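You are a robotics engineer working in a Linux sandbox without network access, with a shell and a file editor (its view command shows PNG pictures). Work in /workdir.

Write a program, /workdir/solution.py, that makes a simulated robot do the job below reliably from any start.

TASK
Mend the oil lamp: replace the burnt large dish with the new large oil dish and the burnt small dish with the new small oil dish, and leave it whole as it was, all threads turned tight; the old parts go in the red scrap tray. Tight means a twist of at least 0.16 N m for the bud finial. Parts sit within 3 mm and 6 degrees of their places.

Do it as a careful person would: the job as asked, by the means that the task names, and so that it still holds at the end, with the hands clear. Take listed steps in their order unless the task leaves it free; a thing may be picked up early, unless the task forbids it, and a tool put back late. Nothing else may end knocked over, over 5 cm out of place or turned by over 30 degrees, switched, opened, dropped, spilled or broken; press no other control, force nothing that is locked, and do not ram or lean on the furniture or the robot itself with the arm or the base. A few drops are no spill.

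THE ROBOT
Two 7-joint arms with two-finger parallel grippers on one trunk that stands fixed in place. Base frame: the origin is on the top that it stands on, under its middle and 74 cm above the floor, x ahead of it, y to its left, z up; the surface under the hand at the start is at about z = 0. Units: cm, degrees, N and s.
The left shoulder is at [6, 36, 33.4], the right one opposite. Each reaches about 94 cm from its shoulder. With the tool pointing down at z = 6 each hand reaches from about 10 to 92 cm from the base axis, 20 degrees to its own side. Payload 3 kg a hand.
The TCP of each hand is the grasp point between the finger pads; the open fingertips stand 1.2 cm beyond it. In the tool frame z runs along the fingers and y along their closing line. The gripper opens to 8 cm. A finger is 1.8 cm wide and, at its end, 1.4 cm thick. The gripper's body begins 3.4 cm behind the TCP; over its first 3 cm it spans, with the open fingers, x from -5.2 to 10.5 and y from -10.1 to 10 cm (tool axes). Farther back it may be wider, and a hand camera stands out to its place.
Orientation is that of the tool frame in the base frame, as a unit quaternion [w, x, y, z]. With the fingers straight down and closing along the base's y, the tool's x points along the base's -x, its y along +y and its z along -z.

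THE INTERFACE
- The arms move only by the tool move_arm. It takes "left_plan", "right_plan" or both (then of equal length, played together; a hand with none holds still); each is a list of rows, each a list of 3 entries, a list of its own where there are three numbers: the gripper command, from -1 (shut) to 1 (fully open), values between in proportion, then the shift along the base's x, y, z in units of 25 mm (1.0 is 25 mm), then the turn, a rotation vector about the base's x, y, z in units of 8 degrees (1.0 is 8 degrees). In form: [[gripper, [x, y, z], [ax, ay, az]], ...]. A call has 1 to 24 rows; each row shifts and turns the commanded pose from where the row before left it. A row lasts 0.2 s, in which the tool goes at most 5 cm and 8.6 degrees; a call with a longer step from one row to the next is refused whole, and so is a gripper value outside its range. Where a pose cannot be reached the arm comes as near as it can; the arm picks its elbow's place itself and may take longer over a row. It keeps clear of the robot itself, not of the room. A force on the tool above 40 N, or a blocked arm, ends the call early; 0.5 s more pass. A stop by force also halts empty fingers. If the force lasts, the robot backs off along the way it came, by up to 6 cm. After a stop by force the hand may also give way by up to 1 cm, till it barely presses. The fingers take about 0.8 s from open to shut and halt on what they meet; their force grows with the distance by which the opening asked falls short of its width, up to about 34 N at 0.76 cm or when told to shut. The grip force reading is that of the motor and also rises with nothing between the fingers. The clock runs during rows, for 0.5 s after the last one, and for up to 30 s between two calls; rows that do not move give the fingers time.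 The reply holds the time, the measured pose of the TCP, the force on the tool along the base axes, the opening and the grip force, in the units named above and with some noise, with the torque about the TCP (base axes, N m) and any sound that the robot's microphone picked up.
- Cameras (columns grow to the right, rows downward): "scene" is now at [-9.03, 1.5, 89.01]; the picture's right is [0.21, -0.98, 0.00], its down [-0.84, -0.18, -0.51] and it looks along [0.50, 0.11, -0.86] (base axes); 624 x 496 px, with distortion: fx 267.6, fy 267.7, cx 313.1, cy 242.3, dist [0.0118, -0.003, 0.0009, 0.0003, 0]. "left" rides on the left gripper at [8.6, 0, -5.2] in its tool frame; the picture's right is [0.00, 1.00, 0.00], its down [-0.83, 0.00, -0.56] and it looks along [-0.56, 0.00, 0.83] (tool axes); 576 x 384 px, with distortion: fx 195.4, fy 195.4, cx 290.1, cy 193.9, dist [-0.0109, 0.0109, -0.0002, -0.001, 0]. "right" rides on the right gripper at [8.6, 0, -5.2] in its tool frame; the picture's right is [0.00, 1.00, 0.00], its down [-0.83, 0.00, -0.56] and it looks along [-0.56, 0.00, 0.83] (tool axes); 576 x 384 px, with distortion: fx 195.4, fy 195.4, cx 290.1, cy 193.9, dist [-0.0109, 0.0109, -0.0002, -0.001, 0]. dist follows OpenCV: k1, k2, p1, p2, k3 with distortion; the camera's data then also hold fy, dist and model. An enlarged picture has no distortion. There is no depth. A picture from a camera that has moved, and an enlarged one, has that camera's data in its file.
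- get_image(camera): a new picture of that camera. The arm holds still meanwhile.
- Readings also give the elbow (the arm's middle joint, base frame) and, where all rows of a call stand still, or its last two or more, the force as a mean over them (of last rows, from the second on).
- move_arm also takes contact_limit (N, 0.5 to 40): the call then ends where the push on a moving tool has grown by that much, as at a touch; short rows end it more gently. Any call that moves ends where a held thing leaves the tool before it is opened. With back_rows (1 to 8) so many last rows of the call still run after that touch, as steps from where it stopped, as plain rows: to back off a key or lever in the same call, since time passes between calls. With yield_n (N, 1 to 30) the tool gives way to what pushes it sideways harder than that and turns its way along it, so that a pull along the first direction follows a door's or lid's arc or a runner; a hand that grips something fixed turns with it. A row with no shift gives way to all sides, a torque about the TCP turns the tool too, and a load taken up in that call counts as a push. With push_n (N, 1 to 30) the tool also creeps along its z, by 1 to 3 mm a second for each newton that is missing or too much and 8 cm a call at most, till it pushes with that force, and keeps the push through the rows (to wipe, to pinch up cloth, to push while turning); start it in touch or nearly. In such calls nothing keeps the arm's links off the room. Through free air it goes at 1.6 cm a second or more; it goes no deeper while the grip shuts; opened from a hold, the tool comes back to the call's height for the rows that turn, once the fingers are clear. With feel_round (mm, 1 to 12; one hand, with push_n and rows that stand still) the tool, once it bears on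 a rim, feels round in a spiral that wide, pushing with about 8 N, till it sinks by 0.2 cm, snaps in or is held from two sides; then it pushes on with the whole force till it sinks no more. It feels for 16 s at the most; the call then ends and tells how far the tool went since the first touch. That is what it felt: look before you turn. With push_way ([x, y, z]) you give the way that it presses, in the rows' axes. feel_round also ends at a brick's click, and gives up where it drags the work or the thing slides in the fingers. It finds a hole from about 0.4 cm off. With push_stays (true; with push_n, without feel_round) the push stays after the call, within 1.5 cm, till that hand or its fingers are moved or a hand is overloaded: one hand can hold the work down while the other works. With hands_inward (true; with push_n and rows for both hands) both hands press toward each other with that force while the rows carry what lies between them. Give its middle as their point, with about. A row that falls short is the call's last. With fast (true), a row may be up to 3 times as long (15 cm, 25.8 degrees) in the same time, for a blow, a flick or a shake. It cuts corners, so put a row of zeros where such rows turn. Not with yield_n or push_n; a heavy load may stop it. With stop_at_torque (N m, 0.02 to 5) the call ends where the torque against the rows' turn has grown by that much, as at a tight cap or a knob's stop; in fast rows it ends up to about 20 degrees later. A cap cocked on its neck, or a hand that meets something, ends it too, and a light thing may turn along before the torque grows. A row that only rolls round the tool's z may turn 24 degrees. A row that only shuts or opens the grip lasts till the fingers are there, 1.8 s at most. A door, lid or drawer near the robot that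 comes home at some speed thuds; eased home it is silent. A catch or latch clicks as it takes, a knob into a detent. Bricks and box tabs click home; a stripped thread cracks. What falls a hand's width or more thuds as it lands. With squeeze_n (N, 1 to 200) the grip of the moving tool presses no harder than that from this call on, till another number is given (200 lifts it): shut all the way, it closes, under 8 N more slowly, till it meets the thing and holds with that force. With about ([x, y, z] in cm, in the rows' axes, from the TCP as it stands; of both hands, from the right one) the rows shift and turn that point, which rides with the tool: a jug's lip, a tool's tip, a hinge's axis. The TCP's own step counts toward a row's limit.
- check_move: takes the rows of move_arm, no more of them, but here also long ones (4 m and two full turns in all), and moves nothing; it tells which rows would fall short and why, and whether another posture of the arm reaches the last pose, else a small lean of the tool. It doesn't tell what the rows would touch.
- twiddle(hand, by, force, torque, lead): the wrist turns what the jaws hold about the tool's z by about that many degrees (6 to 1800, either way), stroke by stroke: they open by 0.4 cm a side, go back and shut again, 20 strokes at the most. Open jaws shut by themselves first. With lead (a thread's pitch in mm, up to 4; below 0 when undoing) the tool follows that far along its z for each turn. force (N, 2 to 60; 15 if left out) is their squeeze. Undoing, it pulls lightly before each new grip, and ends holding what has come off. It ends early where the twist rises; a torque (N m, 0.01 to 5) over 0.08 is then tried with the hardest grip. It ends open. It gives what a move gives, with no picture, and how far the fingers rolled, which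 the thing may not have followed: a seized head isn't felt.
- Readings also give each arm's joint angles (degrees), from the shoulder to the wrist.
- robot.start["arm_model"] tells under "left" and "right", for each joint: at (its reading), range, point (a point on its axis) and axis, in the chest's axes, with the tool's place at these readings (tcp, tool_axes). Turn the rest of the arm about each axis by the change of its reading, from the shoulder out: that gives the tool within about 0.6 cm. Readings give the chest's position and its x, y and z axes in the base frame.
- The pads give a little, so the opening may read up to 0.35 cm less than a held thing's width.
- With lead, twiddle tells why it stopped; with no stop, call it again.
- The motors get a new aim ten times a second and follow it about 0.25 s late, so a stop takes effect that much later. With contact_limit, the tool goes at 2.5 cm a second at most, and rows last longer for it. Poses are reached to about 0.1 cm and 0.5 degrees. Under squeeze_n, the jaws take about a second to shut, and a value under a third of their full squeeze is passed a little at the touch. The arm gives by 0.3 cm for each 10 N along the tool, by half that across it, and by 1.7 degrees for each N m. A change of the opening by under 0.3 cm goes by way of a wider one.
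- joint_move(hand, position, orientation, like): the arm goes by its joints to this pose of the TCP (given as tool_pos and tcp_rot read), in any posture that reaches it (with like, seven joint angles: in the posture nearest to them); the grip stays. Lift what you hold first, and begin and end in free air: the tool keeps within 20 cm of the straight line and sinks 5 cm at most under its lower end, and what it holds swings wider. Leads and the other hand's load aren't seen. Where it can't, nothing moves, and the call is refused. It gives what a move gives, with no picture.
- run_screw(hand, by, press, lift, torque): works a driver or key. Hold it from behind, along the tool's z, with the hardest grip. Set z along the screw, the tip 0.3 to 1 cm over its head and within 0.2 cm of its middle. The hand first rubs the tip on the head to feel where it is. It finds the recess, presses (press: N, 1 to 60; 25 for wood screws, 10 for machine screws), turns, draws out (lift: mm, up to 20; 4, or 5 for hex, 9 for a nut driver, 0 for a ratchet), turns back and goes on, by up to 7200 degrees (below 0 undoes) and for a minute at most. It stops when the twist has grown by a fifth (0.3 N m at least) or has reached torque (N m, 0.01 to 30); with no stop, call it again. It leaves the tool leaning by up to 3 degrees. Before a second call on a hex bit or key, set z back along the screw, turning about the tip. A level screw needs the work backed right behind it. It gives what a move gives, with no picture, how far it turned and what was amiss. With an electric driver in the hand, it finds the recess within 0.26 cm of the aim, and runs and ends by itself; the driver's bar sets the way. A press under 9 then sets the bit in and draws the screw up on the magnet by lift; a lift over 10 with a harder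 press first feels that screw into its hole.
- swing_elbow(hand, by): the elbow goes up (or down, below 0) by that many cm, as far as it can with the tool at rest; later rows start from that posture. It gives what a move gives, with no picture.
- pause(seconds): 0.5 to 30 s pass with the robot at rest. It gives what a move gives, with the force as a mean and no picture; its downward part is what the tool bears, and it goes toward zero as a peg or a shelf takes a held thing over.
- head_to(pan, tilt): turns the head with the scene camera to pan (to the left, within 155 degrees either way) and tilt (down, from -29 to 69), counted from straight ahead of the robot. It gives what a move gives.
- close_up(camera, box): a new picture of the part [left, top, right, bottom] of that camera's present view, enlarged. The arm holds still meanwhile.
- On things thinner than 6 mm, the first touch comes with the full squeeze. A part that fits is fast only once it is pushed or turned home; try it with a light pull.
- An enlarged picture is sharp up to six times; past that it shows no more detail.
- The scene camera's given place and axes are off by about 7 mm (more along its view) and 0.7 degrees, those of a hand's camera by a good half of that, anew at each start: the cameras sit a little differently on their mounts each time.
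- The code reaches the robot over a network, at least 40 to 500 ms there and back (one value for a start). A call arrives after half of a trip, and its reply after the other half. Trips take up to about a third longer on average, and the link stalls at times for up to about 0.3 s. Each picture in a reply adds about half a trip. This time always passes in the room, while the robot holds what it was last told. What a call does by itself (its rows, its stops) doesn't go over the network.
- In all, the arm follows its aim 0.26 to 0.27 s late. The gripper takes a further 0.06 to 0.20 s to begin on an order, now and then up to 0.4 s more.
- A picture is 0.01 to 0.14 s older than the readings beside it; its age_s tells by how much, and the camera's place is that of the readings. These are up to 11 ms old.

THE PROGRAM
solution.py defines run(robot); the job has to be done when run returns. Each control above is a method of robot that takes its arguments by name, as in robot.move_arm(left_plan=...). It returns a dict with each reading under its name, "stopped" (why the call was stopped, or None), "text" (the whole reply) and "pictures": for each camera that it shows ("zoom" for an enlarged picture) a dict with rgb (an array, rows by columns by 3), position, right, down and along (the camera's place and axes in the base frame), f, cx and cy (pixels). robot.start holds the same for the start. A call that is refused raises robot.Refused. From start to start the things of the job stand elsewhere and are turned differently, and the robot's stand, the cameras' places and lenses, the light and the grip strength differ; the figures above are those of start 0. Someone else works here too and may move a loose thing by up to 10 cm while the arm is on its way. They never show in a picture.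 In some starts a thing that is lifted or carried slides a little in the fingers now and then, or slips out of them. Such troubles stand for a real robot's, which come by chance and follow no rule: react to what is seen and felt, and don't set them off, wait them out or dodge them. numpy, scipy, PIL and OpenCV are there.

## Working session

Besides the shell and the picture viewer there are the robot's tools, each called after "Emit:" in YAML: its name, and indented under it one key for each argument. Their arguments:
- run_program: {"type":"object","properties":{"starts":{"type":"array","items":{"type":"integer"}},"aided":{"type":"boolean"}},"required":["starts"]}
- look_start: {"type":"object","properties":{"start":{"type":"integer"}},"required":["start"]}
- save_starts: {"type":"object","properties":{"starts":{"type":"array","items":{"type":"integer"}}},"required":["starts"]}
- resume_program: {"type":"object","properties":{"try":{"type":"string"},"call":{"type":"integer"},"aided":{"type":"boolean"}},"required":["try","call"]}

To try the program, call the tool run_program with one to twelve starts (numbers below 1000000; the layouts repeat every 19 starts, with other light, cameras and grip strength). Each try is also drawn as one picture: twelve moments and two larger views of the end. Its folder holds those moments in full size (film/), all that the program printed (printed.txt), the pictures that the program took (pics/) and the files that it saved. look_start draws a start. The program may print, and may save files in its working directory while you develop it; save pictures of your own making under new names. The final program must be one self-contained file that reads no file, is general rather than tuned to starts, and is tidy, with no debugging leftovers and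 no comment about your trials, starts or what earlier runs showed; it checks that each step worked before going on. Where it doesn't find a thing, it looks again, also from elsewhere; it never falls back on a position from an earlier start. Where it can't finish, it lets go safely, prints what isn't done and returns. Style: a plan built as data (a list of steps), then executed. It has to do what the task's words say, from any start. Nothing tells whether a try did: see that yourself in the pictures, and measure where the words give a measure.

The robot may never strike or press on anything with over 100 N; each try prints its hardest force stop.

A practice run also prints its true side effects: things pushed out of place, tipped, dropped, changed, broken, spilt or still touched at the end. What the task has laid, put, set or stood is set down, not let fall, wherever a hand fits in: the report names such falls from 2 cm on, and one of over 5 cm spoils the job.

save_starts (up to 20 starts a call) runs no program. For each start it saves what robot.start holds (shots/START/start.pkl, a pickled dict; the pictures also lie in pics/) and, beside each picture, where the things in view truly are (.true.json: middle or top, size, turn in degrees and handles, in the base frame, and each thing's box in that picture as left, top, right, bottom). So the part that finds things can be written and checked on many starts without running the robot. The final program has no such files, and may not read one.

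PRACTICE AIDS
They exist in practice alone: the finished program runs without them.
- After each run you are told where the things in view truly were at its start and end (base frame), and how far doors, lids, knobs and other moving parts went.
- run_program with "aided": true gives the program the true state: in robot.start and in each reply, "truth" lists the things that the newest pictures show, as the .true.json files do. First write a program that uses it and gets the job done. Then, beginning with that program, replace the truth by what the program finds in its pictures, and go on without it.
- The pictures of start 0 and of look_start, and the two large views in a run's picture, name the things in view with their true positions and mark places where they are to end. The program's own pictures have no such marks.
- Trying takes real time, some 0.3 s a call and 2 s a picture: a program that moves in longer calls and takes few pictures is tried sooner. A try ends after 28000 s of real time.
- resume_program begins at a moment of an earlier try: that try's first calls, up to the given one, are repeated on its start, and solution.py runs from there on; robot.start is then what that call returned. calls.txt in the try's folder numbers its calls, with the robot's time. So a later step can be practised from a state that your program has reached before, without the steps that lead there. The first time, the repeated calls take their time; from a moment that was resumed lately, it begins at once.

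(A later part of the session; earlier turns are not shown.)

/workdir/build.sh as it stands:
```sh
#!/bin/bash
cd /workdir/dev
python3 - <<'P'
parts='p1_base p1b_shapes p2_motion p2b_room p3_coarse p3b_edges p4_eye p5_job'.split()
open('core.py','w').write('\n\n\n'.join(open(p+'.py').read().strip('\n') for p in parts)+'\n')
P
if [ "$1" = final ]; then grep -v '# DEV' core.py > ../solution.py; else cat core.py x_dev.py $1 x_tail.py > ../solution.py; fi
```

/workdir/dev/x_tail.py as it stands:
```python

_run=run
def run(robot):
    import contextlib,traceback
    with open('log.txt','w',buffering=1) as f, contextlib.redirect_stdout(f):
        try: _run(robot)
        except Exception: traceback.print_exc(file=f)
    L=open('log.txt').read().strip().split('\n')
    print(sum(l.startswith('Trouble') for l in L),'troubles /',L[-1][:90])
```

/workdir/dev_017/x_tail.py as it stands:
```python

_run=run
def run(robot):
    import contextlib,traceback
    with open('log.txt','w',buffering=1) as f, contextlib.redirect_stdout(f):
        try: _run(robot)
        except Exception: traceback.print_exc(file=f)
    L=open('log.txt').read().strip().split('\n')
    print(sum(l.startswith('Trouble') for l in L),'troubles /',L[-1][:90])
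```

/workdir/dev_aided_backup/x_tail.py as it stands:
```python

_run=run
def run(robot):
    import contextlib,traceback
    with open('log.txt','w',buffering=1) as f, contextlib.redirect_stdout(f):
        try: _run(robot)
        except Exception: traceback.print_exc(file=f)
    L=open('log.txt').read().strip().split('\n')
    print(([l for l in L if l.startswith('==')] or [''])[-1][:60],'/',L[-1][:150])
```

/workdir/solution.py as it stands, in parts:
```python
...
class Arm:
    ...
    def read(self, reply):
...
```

View /workdir/pics/m.png

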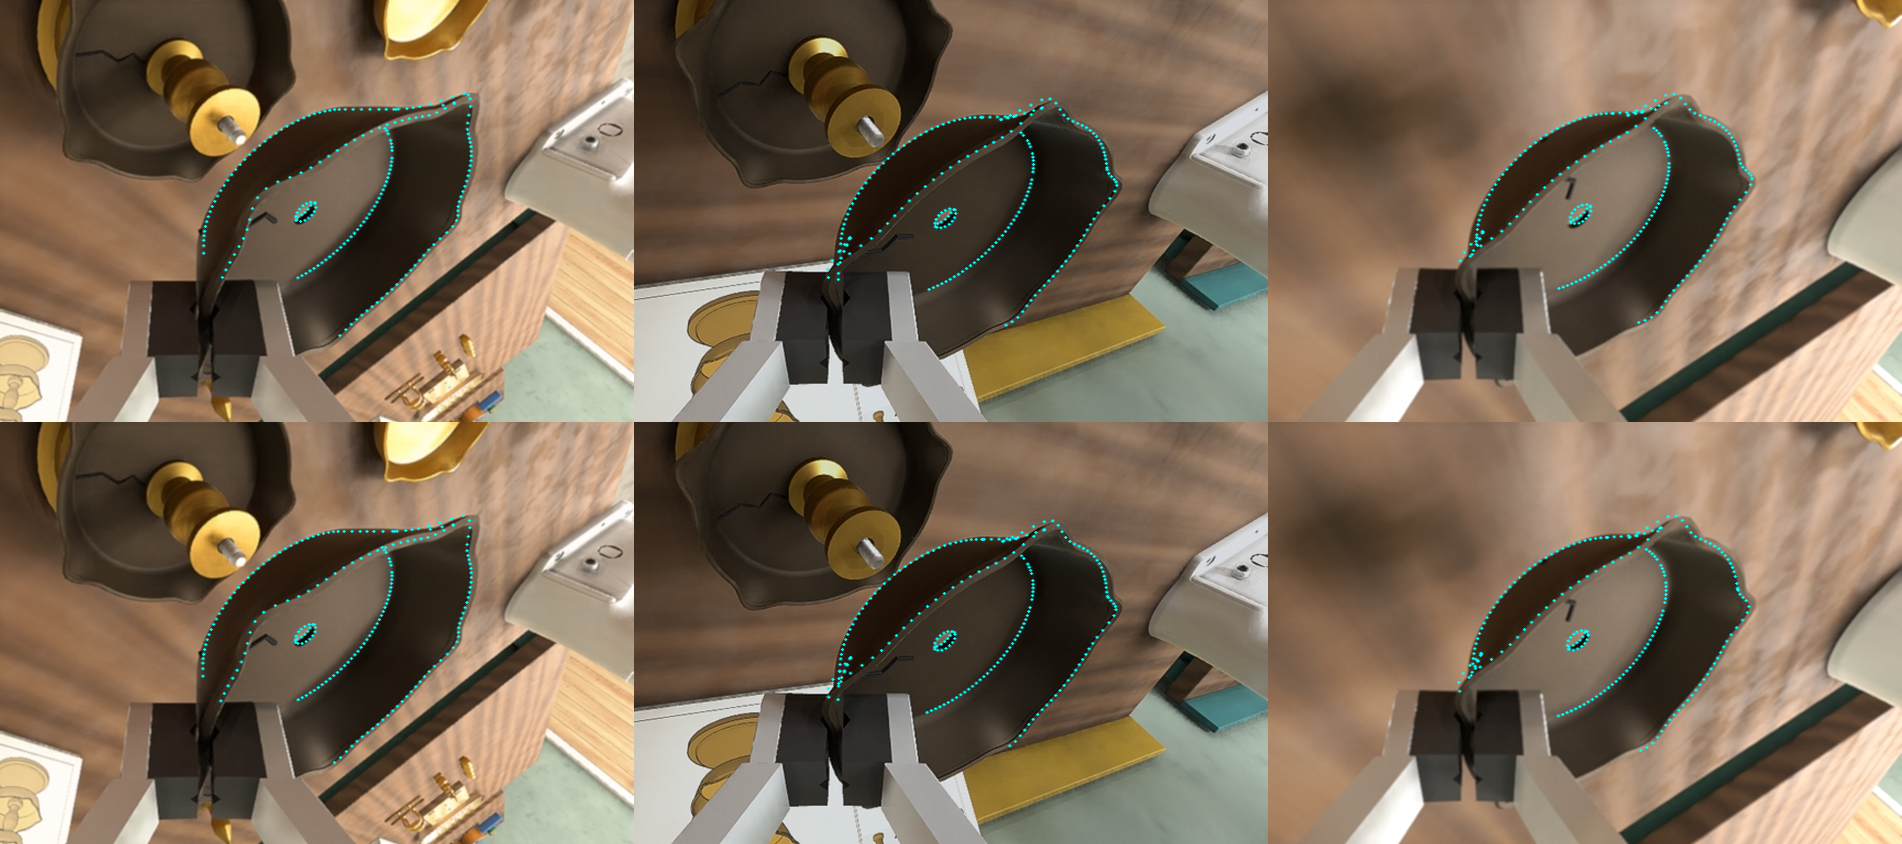

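```bash
cd /workdir && ./build.sh final && wc -l solution.py && awk 'length>120' solution.py; python3 /tmp/unused.py; grep -n "print\|DEV\|pickle\|open(" solution.py; python3 -c "import ast;ast.parse(open('/workdir/solution.py').read())"; ls dev
```

```text
1872 solution.py
unused global run
1839:                print("Trouble:", trouble)
1870:            print("Not done:", "; ".join(step[0] for step in PLAN[number:]))
1872:    print("The lamp is mended.")
bak33
cam016.pkl
col.py
core.py
e1.py
final_v1.py
kin.py
lib0.py
mkdrop.py
mock.py
p1_base.py
p1b_shapes.py
p2_motion.py
p2b_room.py
p3_coarse.py
p3b_edges.py
p4_aided.py
p4_eye.py
p5_job.py
rect.py
slib.py
t1.py
t2.py
t3.py
t4.py
t5.py
t_coarse.py
top.py
vlib.py
vv.py
why.py
woodlib.py
x_common.py
x_dev.py
x_drop.py
x_lean.py
x_tail.py
```

```bash
cd /workdir && sed -n 1,520p solution.py
```

```text
"""Mend the oil lamp: swap its two burnt dishes for the new ones and screw the finial tight.

Lengths are in cm and angles in degrees. A pose is a 4 x 4 matrix in the base frame. A thing's
own frame has its origin in the middle of its underside and z up its axis; a dish's x points
at one of its five spouts.
"""
from contextlib import suppress
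from dataclasses import dataclass, replace

import cv2
import numpy as np
from scipy import ndimage
from scipy.spatial.transform import Rotation


class Trouble(Exception):
    """Something did not work out as it should."""


# ---------------------------------------------------------------- geometry

X, Y, Z = np.eye(3)


def turn(axis, degrees):
    pose = np.eye(4)
    pose[:3, :3] = Rotation.from_rotvec(np.asarray(axis, float) * degrees, degrees=True).as_matrix()
    return pose


def shift(vector):
    pose = np.eye(4)
    pose[:len(vector), 3] = vector
    return pose


def upright(position, yaw=0.0):
    return shift(position) @ turn(Z, yaw)


def raised(pose, height):
    return shift(Z * height) @ pose


def inverse(pose):
    return np.linalg.inv(pose)


def carry(pose, points):
    """The points, given in the frame of a pose (or of a stack of poses), in the outer frame."""
    return points @ np.swapaxes(pose[..., :3, :3], -1, -2) + pose[..., None, :3, 3]


def length(vectors):
    return np.linalg.norm(vectors, axis=-1)


def unit(vectors):
    return vectors / np.maximum(length(vectors), 1e-9)[..., None]


def wrap(degrees, period=360.0):
    return (degrees + period / 2) % period - period / 2


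def bearing(vectors):
    return np.degrees(np.arctan2(vectors[..., 1], vectors[..., 0]))


def ring(radius, height, degrees):
    angles = np.radians(degrees)
    return np.stack(np.broadcast_arrays(radius * np.cos(angles), radius * np.sin(angles), height), -1)


def lean(pose):
    """How far the z axis of a pose is from pointing straight up."""
    return float(np.degrees(np.arccos(np.clip(pose[2, 2], -1, 1))))


def difference(start, end):
    """The shift and the rotation vector, in base axes, that lead from one pose to another."""
    rotation = Rotation.from_matrix(end[:3, :3] @ start[:3, :3].T)
    return end[:3, 3] - start[:3, 3], rotation.as_rotvec(degrees=True)


def nudged(pose, step, rotation):
    moved = turn(rotation, 1.0) @ pose
    moved[:3, 3] = pose[:3, 3] + step
    return moved


def line(start, end, pace=4.0, turn_pace=8.0):
    """Evenly spaced poses from just after start up to end."""
    step, rotation = difference(start, end)
    count = max(1, int(np.ceil(max(length(step) / pace, length(rotation) / turn_pace))))
    return [nudged(start, step * k / count, rotation * k / count) for k in range(1, count + 1)]


FINGERS_DOWN = turn(Y, 180)
ROUND = np.arange(0, 360, 30.0)


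# ---------------------------------------------------------------- the things

SPOUT_SPACING = 72.0
SPOUT_WIDTH = 8.4


class Shape:
    """A turned part, from its section: a closed line of corners (radius, height, flare at the spouts, crease).

    bulk: upright cylinders (radius, height) that hold it. grip: where the TCP goes, as (radius, height).
    opening: of the jaws, to go round it. thickness: the least and the most that shut jaws read on it.
    """

    def __init__(self, section, bulk, grip=None, opening=0.0, thickness=None, rim=0.0):
        self.bulk, self.grip, self.opening, self.thickness, self.rim = bulk, grip, opening, thickness, rim
        self.radius, self.height = bulk[0][0], bulk[-1][1]
        corners = np.array(section + section[:1], float)
        self.corners, self.sides = corners[:-1, :2], np.diff(corners[:, :2], axis=0)
        counts = np.ceil(length(self.sides) / 0.25)
        steps = np.concatenate([k + np.arange(count) / count for k, count in enumerate(counts)])
        radius, height, flare, crease = (np.interp(steps, range(len(corners)), values)[:, None] for values in corners.T)
        angles = np.arange(0, 360, 3.0)
        mesh = ring(radius + flare * np.exp(-(wrap(angles, SPOUT_SPACING) / SPOUT_WIDTH) ** 2), height, angles)
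        around, along = np.roll(mesh, -1, 1) - mesh, np.roll(mesh, -1, 0) - mesh
        normals = unit(np.cross(around + np.roll(around, -1, 0), along + np.roll(along, -1, 1)))
        self.edge_middles = np.vstack([mesh + around / 2, mesh + along / 2]).reshape(-1, 3)
        self.edge_ways = np.vstack([around, along]).reshape(-1, 3)
        self.edge_faces = np.array([[normals, normals], [np.roll(normals, 1, k) for k in (0, 1)]]).reshape(2, -1, 3)
        self.edge_creases = np.repeat([(crease[:, 0] == 1) & (steps % 1 == 0), steps < 0], len(angles))
        self.edge_levels = (self.edge_faces * self.edge_middles).sum(-1)

    def edges(self, eye):
        """The short edges that may show from a point: their middles, their ways, and the way out of the part."""
        front = self.edge_faces @ eye > self.edge_levels
        chosen = (front[0] != front[1]) | (self.edge_creases & front[0])
        return self.edge_middles[chosen], self.edge_ways[chosen], unit(self.edge_faces[:, chosen].sum(0))

    def lowest(self, pose):
        return carry(pose, self.edge_middles)[:, 2].min()

    def distance(self, points):
        flat = np.stack([length(points[..., :2]), points[..., 2]], -1)[..., None, :] - self.corners
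        shares = np.clip((flat * self.sides).sum(-1) / (self.sides ** 2).sum(-1), 0, 1)
        return length(flat - shares[..., None] * self.sides).min(-1)

    def hides(self, points, eye):
        """Whether the line from each point to the eye goes through one of the part's cones."""
        along = unit(self.sides)
        across = along[:, ::-1] * [1, -1]
        start, way = points[:, None], (eye - points)[:, None]
        level, climb = (self.corners * across).sum(1) - across[:, 1] * start[..., 2], -across[:, 1] * way[..., 2]
        a, b, c = (across[:, 0] ** 2 * (u * v)[..., :2].sum(-1) - rest
                   for u, v, rest in ((way, way, climb ** 2), (way, start, climb * level), (start, start, level ** 2)))
        root = np.sqrt(np.maximum(b * b - a * c, 0))
        share = np.array([root - b, -root - b]) / np.where(a == 0, 1e-12, a)
        hit = start + share[..., None] * way
        flat = np.stack([length(hit[..., :2]), hit[..., 2]], -1) - self.corners - self.sides / 2
        return ((np.abs(share - 0.5) < 0.5) & (np.abs((flat * across).sum(-1)) < 1e-3)
                & (np.abs((flat * along).sum(-1)) < length(self.sides) / 2)).any((0, 2))


def dish_shape(rim):
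    wall = [(1.0, 0, 0, 1), (0.36, 1.28, 0.02, 0), (0.01, 1.94, 0.127, 0), (0.06, 2.0, 0.133, 0), (0.18, 2.0, 0.129, 0),
            (0.24, 1.86, 0.11, 0), (0.6, 1.1, 0.04, 0), (0.96, 0.3, 0, 1)]
    section = [(rim - inside, height, rim * flare, crease) for inside, height, flare, crease in wall]
    return Shape([(0.5, 0, 0, 1), *section, (0.36, 0.3, 0, 1)], ((1.13 * rim, 2.0),),
                 (rim - 0.04, 2.2), 1.3, (0.2, 0.7), rim)


def round_shape(corners, *details):
    return Shape([(radius, height, 0, crease) for radius, height, crease in corners], *details)


LARGE_DISH = dish_shape(5.8)
SMALL_DISH = dish_shape(4.2)
FOOT = round_shape([(0, 0, 0), (5.8, 0, 0), (6, 0.63, 1), (5.2, 0.9, 1), (4.97, 1.3, 1), (3.28, 1.67, 1),
                    (1.42, 2.85, 1), (1.2, 3.6, 0), (1.82, 4.4, 1),
                    (0.3, 4.4, 1), (0.3, 11.27, 0), (0.2, 11.4, 1), (0, 11.4, 0)],
                   ((6.0, 0.7), (5.2, 1.5), (3.4, 2.6), (1.9, 4.4), (0.4, 11.4)))
STEM = round_shape([(0.36, 0, 1), (1.5, 0, 1), (1.49, 0.4, 1), (0.91, 0.7, 1), (0.8, 1.3, 0), (1.38, 2.33, 0),
                    (1.38, 3.27, 0), (0.8, 4.3, 0), (0.91, 4.9, 1), (1.49, 5.2, 1), (1.5, 5.6, 1), (0.36, 5.6, 1)],
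                   ((1.5, 5.6),), (0, 3.7), 4.2, (2.3, 3.1))
FINIAL = round_shape([(0, 0, 0), (1.1, 0, 1), (1.1, 0.3, 1), (0.75, 0.7, 1), (0.74, 1.74, 0), (1.22, 2.54, 0),
                      (1.22, 3.69, 0), (0.37, 5.16, 0), (0.1, 5.8, 1), (0, 5.8, 0)],
                     ((1.3, 5.8),), (0, 3.2), 3.6, (2.1, 2.8))

WALL_SLOPE = 23.0
ROD_TOP = 11.4
THREAD_PITCH, THREAD_LENGTH = 0.1, 0.62
TIGHT = 0.28        # N m, with a margin over what is asked
TRAY_HALF, TRAY_FLOOR, TRAY_HEIGHT = np.array([10.0, 13.0]), 0.4, 2.2
LEAFLET_HALF, LEAFLET_FRONT = np.array([15.25, 21.0]), -9.65
LEAFLET_FACE = shift(X * LEAFLET_FRONT) @ turn(Y, -60.5) @ shift(X * LEAFLET_HALF[0])


@dataclass(eq=False)
class Part:
    name: str
    shape: Shape
    seat: float                 # its height on the lamp
    colour: str
    place: str                  # upright on the "lamp", "table" or "tray"; else "hand", "loose" or "lost"
    pose: np.ndarray = None
    measured: bool = False      # whether its pose comes from a close look

    def middle(self):
        return self.pose[:3, 3] + self.pose[:3, 2] * self.shape.height / 2

    def hulls(self, margin=0.0):
        return [carry(self.pose, np.vstack([ring(radius + margin, z, ROUND) for z in (0, height)]))
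                for radius, height in self.shape.bulk]


def lamp_parts():
    return [Part("foot", FOOT, 0.0, "brass", "lamp"),
            Part("burnt large dish", LARGE_DISH, 4.4, "dark", "lamp"),
            Part("stem", STEM, 4.7, "brass", "lamp"),
            Part("burnt small dish", SMALL_DISH, 10.3, "dark", "lamp"),
            Part("finial", FINIAL, 10.6, "brass", "lamp"),
            Part("new large dish", LARGE_DISH, 4.4, "brass", "table"),
            Part("new small dish", SMALL_DISH, 10.3, "brass", "table")]


@dataclass
class Grip:
    """A way to hold a part. The tool's poses in the part's frame differ only by a turn of the part."""
    poses: np.ndarray
    opening: float
    thickness: tuple


def grips(shape, unusual=False):
    """A dish is pinched by its wall between two spouts, and a slim part is taken from above.

    The unusual grips come at a slant, or take a slim part from its side or by its ends.
    """
    radius, height = shape.grip
    jaws = shape.opening, shape.thickness
    if shape.rim:
        pinch = shift([radius, 0, height]) @ turn(Y, WALL_SLOPE)
        firsts = [(turn(Z, SPOUT_SPACING / 2 + aside) @ pinch @ shift(Z * abs(slant) / 100) @ turn(X, slant)
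                   @ turn(Z, side), jaws)
                  for aside in (0, -12, 12) for slant in ((-25, 25) if unusual else (0,)) for side in (90, -90)]
    elif unusual:
        middle = shift([0.45, 0, 2.95])
        firsts = [(middle @ turn(Y, slant) @ turn(Z, side), jaws) for slant in (34, 62, 90, 120) for side in (0, 180)]
        firsts += [(middle @ turn(Y, 90) @ turn(Z, side), (7.0, (5.1, 6.0))) for side in (90, -90)]
    else:
        firsts = [(shift(Z * height), jaws)]
    spins = np.array([turn(Z, spin) for spin in np.arange(0, 360, SPOUT_SPACING if shape.rim else 10)])
    return [Grip(spins @ first @ FINGERS_DOWN, *jaws) for first, jaws in firsts]


# ---------------------------------------------------------------- the arms

# Balls (x, y, z, radius) in the tool frame that cover the hand, its camera and the wrist.
HAND_BALLS = np.array(
    [(x, y, -4.4, 1.0) for x in (-1.2, 1.2) for y in np.linspace(-9.2, 9.2, 15)]
    + [(0, y, -8.0, 3.2) for y in np.linspace(-7.2, 7.2, 7)]
    + [(-2.2, 0, -7.0, 3.2), (8.7, 0, -5.8, 2.4), (5.5, 0, -8.5, 2.5), (0, 6, -13.0, 3.0), (0, -6, -13.0, 3.0)]
    + [(0, 0, z, 5.0) for z in (-13, -17, -21, -25)])
FINGER_BALLS = np.array([(0, 0.7, 0.1, 1.0), (0, 0.7, -1.0, 1.0), (0, 1.3, -2.4, 1.3)]
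                        + [(x, y, 1.1, 0.1) for x in (-0.8, 0.8) for y in (0.1, 1.3)])
# Balls that cover the links: the joint they are placed from, the joint whose axis runs along the link and
# the way along it, the joint whose axis runs across the link and the way along that, and the radius.
SHOULDER_BALLS = [(1, 0, -7, 1, -4, 5.8), (1, 0, 0, 1, -7.5, 5.6), (1, 0, 0, 1, 0, 5.8), (1, 2, 0, 1, 7.5, 5.6),
                  (1, 2, 7, 1, 4, 5.8), (1, 2, 14, 1, 0, 6.5), (1, 2, 22, 1, 0, 7.0)]
FOREARM_BALLS = [(3, 2, 0, 3, 6, 8.0), (3, 2, 0, 3, -6, 8.0), (4, 4, -29, 5, 0, 8.5), (4, 4, -22, 5, 0, 7.5),
                 (4, 4, -17, 5, 5, 5.5), (4, 4, -9, 5, 8.3, 4.5), (4, 4, 0, 5, 8, 5.0), (4, 4, 0, 5, 0, 5.5)]
ROWS_PER_CALL = 24


class Chain:
    """The kinematics of one arm, with its elbow up."""

    def __init__(self, model, chest):
        self.readings = np.array(model["at"])
        self.limits = np.array(model["range"])
        self.points = np.array(model["point"]) + chest
        self.axes = unit(np.array(model["axis"]))
        self.tool = shift(np.array(model["tcp"]) + chest)
        self.tool[:3, :3] = np.array(model["tool_axes"]).T
        self.shoulder = self.points[0]
        self.sense = np.sign(self.axes[0, 2])

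    def forward(self, angles):
        frame = np.tile(np.eye(4), (len(angles), 1, 1))
        points, axes = [], []
        for point, axis, change in zip(self.points, self.axes, (angles - self.readings).T):
            points.append(frame[:, :3, :3] @ point + frame[:, :3, 3])
            axes.append(frame[:, :3, :3] @ axis)
            joint = np.tile(np.eye(4), (len(angles), 1, 1))
            joint[:, :3, :3] = Rotation.from_rotvec(np.outer(change, axis), degrees=True).as_matrix()
            joint[:, :3, 3] = point - joint[:, :3, :3] @ point
            frame = frame @ joint
        return np.stack(points, 1), np.stack(axes, 1), frame @ self.tool

    def spin(self, poses):
        """The tool's turn about the vertical, counted so that it lies in the wrist's range."""
        plain = poses @ FINGERS_DOWN
        spin = np.degrees(np.arctan2(plain[..., 1, 0] - plain[..., 0, 1], plain[..., 0, 0] + plain[..., 1, 1]))
        wrist = poses[..., :3, 3] - 20.0 * poses[..., :3, 2]
        middle = bearing(wrist - self.shoulder) - self.sense * self.limits[6].mean()
        return middle + wrap(spin - middle)

    def solve(self, poses, facing=None):
        """For each pose: the balls that cover the arm, how many degrees it is inside the easy range, its angles.

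        The shoulder faces the given way, or else the wrist.
        """
        heading = bearing(poses[:, :3, 3] - 20.0 * poses[:, :3, 2] - self.shoulder)
        angles = np.tile([0.0, -10.0, 0.0, 125.0, 0.0, 60.0, 0.0], (len(poses), 1))
        angles[:, 0] = self.sense * (heading if facing is None else facing)
        angles[:, 2] = self.sense * heading - angles[:, 0]
        angles[:, 6] = self.sense * (heading - self.spin(poses))
        for _ in range(12):
            points, axes, tool = self.forward(angles)
            twist = Rotation.from_matrix(poses[:, :3, :3] @ np.swapaxes(tool[:, :3, :3], 1, 2)).as_rotvec()
            error = np.hstack([poses[:, :3, 3] - tool[:, :3, 3], 20 * twist])
            slope = np.concatenate([np.cross(axes, tool[:, None, :3, 3] - points), 20 * axes], 2)
            slope[:, 2 if facing is None else 0] = 0
            normal = slope @ np.swapaxes(slope, 1, 2) + np.eye(7)
            change = np.degrees(np.linalg.solve(normal, slope @ error[..., None])[..., 0])
            angles += change / np.maximum(1, np.abs(change).max(1, keepdims=True) / 25)
        low = np.array([-120, -62, -100, 58, -85, 10, self.limits[6, 0] + 35])
        high = np.array([120, 85, 100, 167, 85, 150, self.limits[6, 1] - 35])
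        ease = np.minimum(angles - low, high - angles).min(1)
        return link_balls(points, axes * self.sense), np.where(length(error) < 0.3, ease, -90.0), angles


def link_balls(points, axes):
    """Balls that cover an arm from the shoulder to the wrist, from its joints' places and axes."""
    return np.stack([np.insert(points[:, joint] + way * axes[:, along] + side * axes[:, across], 3, radius, 1)
                     for joint, along, way, across, side, radius in SHOULDER_BALLS + FOREARM_BALLS], 1)


def placed_balls(poses, balls):
    centres = carry(poses, balls[:, :3])
    return np.concatenate([centres, np.broadcast_to(balls[:, 3:], centres.shape[:-1] + (1,))], -1)


def over_table(balls):
    return (balls[..., 2] - 1.15 * balls[..., 3]).min(-1)


def tool_balls(opening):
    finger = FINGER_BALLS + [0, opening / 2, 0, 0]
    return np.vstack([HAND_BALLS, finger, finger * [1, -1, 1, 1]])


class Arm:
    """One arm: its readings, the pose it was last told to take, and its plain moves."""

    def __init__(self, robot, name):
        self.robot, self.name = robot, name
        self.chain = Chain(robot.start["arm_model"][name], np.array(robot.start["chest position"]))
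        self.read(robot.start)
        self.aim = self.pose
        self.opening = self.width
        self.load = None        # the part in the hand
        self.hold = None        # its pose in the tool frame
        self.grasp = None       # the Grip that holds it
        self.shunned = []       # poses that did not work out

    def read(self, reply):
        w, x, y, z = reply[self.name + "_tcp_rot"]
        self.pose = shift(reply[self.name + "_tool_pos"])
        self.pose[:3, :3] = Rotation.from_quat([x, y, z, w]).as_matrix()
        self.force = np.array(reply.get(self.name + "_mean force", reply[self.name + "_wrist_force"]))
        self.width = reply[self.name + "_grip_width"]
        self.angles = np.array(reply[self.name + "_joint angles"])
        return reply

    def balls(self):
        points, axes, _ = self.chain.forward(self.angles[None])
        links = link_balls(points, axes * self.chain.sense)[0]
        return np.vstack([links, placed_balls(self.pose, tool_balls(self.width))])

    def follow(self, poses, **options):
        """Go through the poses, one row each; return why the arm stopped early, or None."""
        for first in range(0, len(poses), ROWS_PER_CALL):
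            rows, jaws = [], float(np.clip(self.opening / 4 - 1, -1, 1))
            for pose in poses[first:first + ROWS_PER_CALL]:
                step, rotation = difference(self.aim, pose)
                rows.append([jaws, np.round(step / 2.5, 6).tolist(), np.round(rotation / 8, 6).tolist()])
                self.aim = pose
            reply = self.read(self.robot.move_arm(**{self.name + "_plan": rows}, **options))
            stopped = reply["stopped"] or "out of reach" * ("out of reach" in reply["text"])
            if self.load and ("left the tool" in stopped or self.width < self.grasp.thickness[0] / 2):
                raise Trouble(f"the {self.unload('lost').name} slipped out of the {self.name} hand")
            if stopped:
                self.aim = self.pose
                return stopped
        return None

    def unload(self, place):
        part, self.load = self.load, None
        part.pose, part.place = self.pose @ self.hold, place
        return part

    def setting(self, poses):
        """The tool's poses that set the load down in these poses; it leans if else the hand would meet the table."""
        pose, shape = poses.reshape(-1, 4, 4)[0], self.load.shape
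        tool = pose @ inverse(self.hold)
        axis = unit(np.cross(Z, tool[:3, 2]))
        for angle in np.linspace(0, 180 - lean(tool), 30):
            leaning = nudged(pose, 0, axis * angle)
            tool = raised(leaning, shape.lowest(pose) - shape.lowest(leaning)) @ inverse(self.hold)
            if over_table(placed_balls(tool, HAND_BALLS)) > 0:
                break
        tool = raised(tool, max(0, -over_table(placed_balls(tool, tool_balls(self.grasp.opening)))))
        return poses @ inverse(pose) @ tool

    def go(self, pose, pace=3.0, **options):
        return self.follow(line(self.aim, pose, pace), **options)

    def rest(self, rows=2):
        return self.follow([self.aim] * rows)

    def settle(self, pose, within=0.025):
        """Trim the commanded pose until the measured one is the pose asked for."""
        for _ in range(4):
            step, rotation = difference(self.pose, pose)
            if length(step) < within and length(rotation) < 12 * within:
                break
            self.follow(line(self.aim, nudged(self.aim, step, rotation)) + [nudged(self.aim, step, rotation)])

    def astray(self, facing=None):
        """How many degrees the joints are from their usual posture, or from one with the shoulder facing a way."""
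        _, ease, angles = self.chain.solve(self.aim[None], facing)
        return np.abs(angles[0] - self.angles)[:6].max() * (ease[0] > -20)

    def take_posture(self, facing=None):
        """With the hand at rest in free air, bring the elbow back up, or make the shoulder face a certain way."""
        change = self.astray(facing)
        if change < (18 if facing is None else 10):
            return
        if change > 70 and self.aim[2, 3] < 25:     # on a long swing the hand may sink a little
            self.go(raised(self.aim, 25 - self.aim[2, 3]))
        angles = self.chain.solve(self.aim[None], facing)[2][0]
        x, y, z, w = Rotation.from_matrix(self.aim[:3, :3]).as_quat().tolist()
        goal = dict(hand=self.name, position=self.aim[:3, 3].tolist(), orientation=[w, x, y, z])
        with suppress(self.robot.Refused):
            for like in np.linspace(self.angles, angles, int(change / 30) + 2)[1:]:
                self.read(self.robot.joint_move(like=like.tolist(), **goal))
                self.aim = self.pose

    def cross(self, poses):
        """Follow a long way through free air bit by bit, so that the elbow cannot stray far."""
        stopped = None
        while poses and not stopped:
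            self.take_posture()
            rows = 8 if self.astray() < 25 else 2
            stopped, poses = self.follow(line(self.aim, poses[0]) + poses[1:rows]), poses[rows:]
        return stopped

    def set_jaws(self, opening):
        self.opening = opening
        self.rest(1)


# ---------------------------------------------------------------- keeping clear

ELBOW_GIVE = 5.0    # an arm swings its forearm this far round the other's shoulder by itself


def outside_cylinder(points, radius, height):
    over = np.stack([length(points[..., :2]) - radius, np.abs(points[..., 2] - height / 2) - height / 2], -1)
    return length(np.maximum(over, 0)) + np.minimum(over.max(-1), 0)


def outside_rod(points, start, end, radius):
    start, way = np.array(start, float), np.subtract(end, start)
    share = np.clip((points - start) @ way / (way @ way), 0, 1)
    return length(points - start - share[..., None] * way) - radius


def gap_between(balls, others):
    """For each stack of balls, the smallest gap to any of the other balls."""
    centres, other_centres = balls[..., :3], others[:, :3]
    squares = (centres ** 2).sum(-1)[..., None] + (other_centres ** 2).sum(-1) - 2 * centres @ other_centres.T
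    return (np.sqrt(np.maximum(squares, 0)) - balls[..., 3:] - others[:, 3]).min((-1, -2))


def load_balls(shape, hold):
    radius, height = shape.bulk[0]
    if shape.rim:
        centres = np.vstack([ring(radius - 1.3, 1.2, np.arange(0, 360, 18)), ring(radius / 3, 1.2, ROUND[::2])])
        return placed_balls(hold, np.insert(centres, 3, 1.2, 1))
    return placed_balls(hold, np.array([(0, 0, z, radius) for z in (radius, height / 2)]))


class Room:
    """What is known to stand round the arms, and how well poses and ways keep clear of it."""

    def __init__(self, arms, parts):
        self.arms, self.parts = arms, parts
        self.walls = []
        self.leaflet = None
        self.tray = None

    def other(self, arm):
        return next(each for each in self.arms if each is not arm)

    def known(self):
        return [part for part in self.parts if part.pose is not None and part.place not in ("hand", "lost")]

    def clearance(self, balls, ignored=()):
        """For each stack of balls, the room that is left beyond a safe margin."""
        points = balls[..., :3]
        gaps = [outside_rod(points, (0, 0, 0), (0, 0, 12), 6.5), outside_rod(points, (0, 0, 12), (-13, 0, 88), 5.5)]
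        gaps += [distance - 3.0 - points @ way for way, distance in self.walls]
        for arm in self.arms:
            around = points - arm.chain.shoulder * [1, 1, 0]
            gaps += [outside_cylinder(around, *size) for size in ((10.5, 4), (8.5, 13), (7.5, 36))]
        if self.leaflet is not None:
            up, along, out = np.moveaxis(carry(inverse(self.leaflet @ LEAFLET_FACE), points), -1, 0)
            gaps.append(np.max([out, up - LEAFLET_HALF[0], np.abs(along) - LEAFLET_HALF[1]], 0) - 2.5)
```

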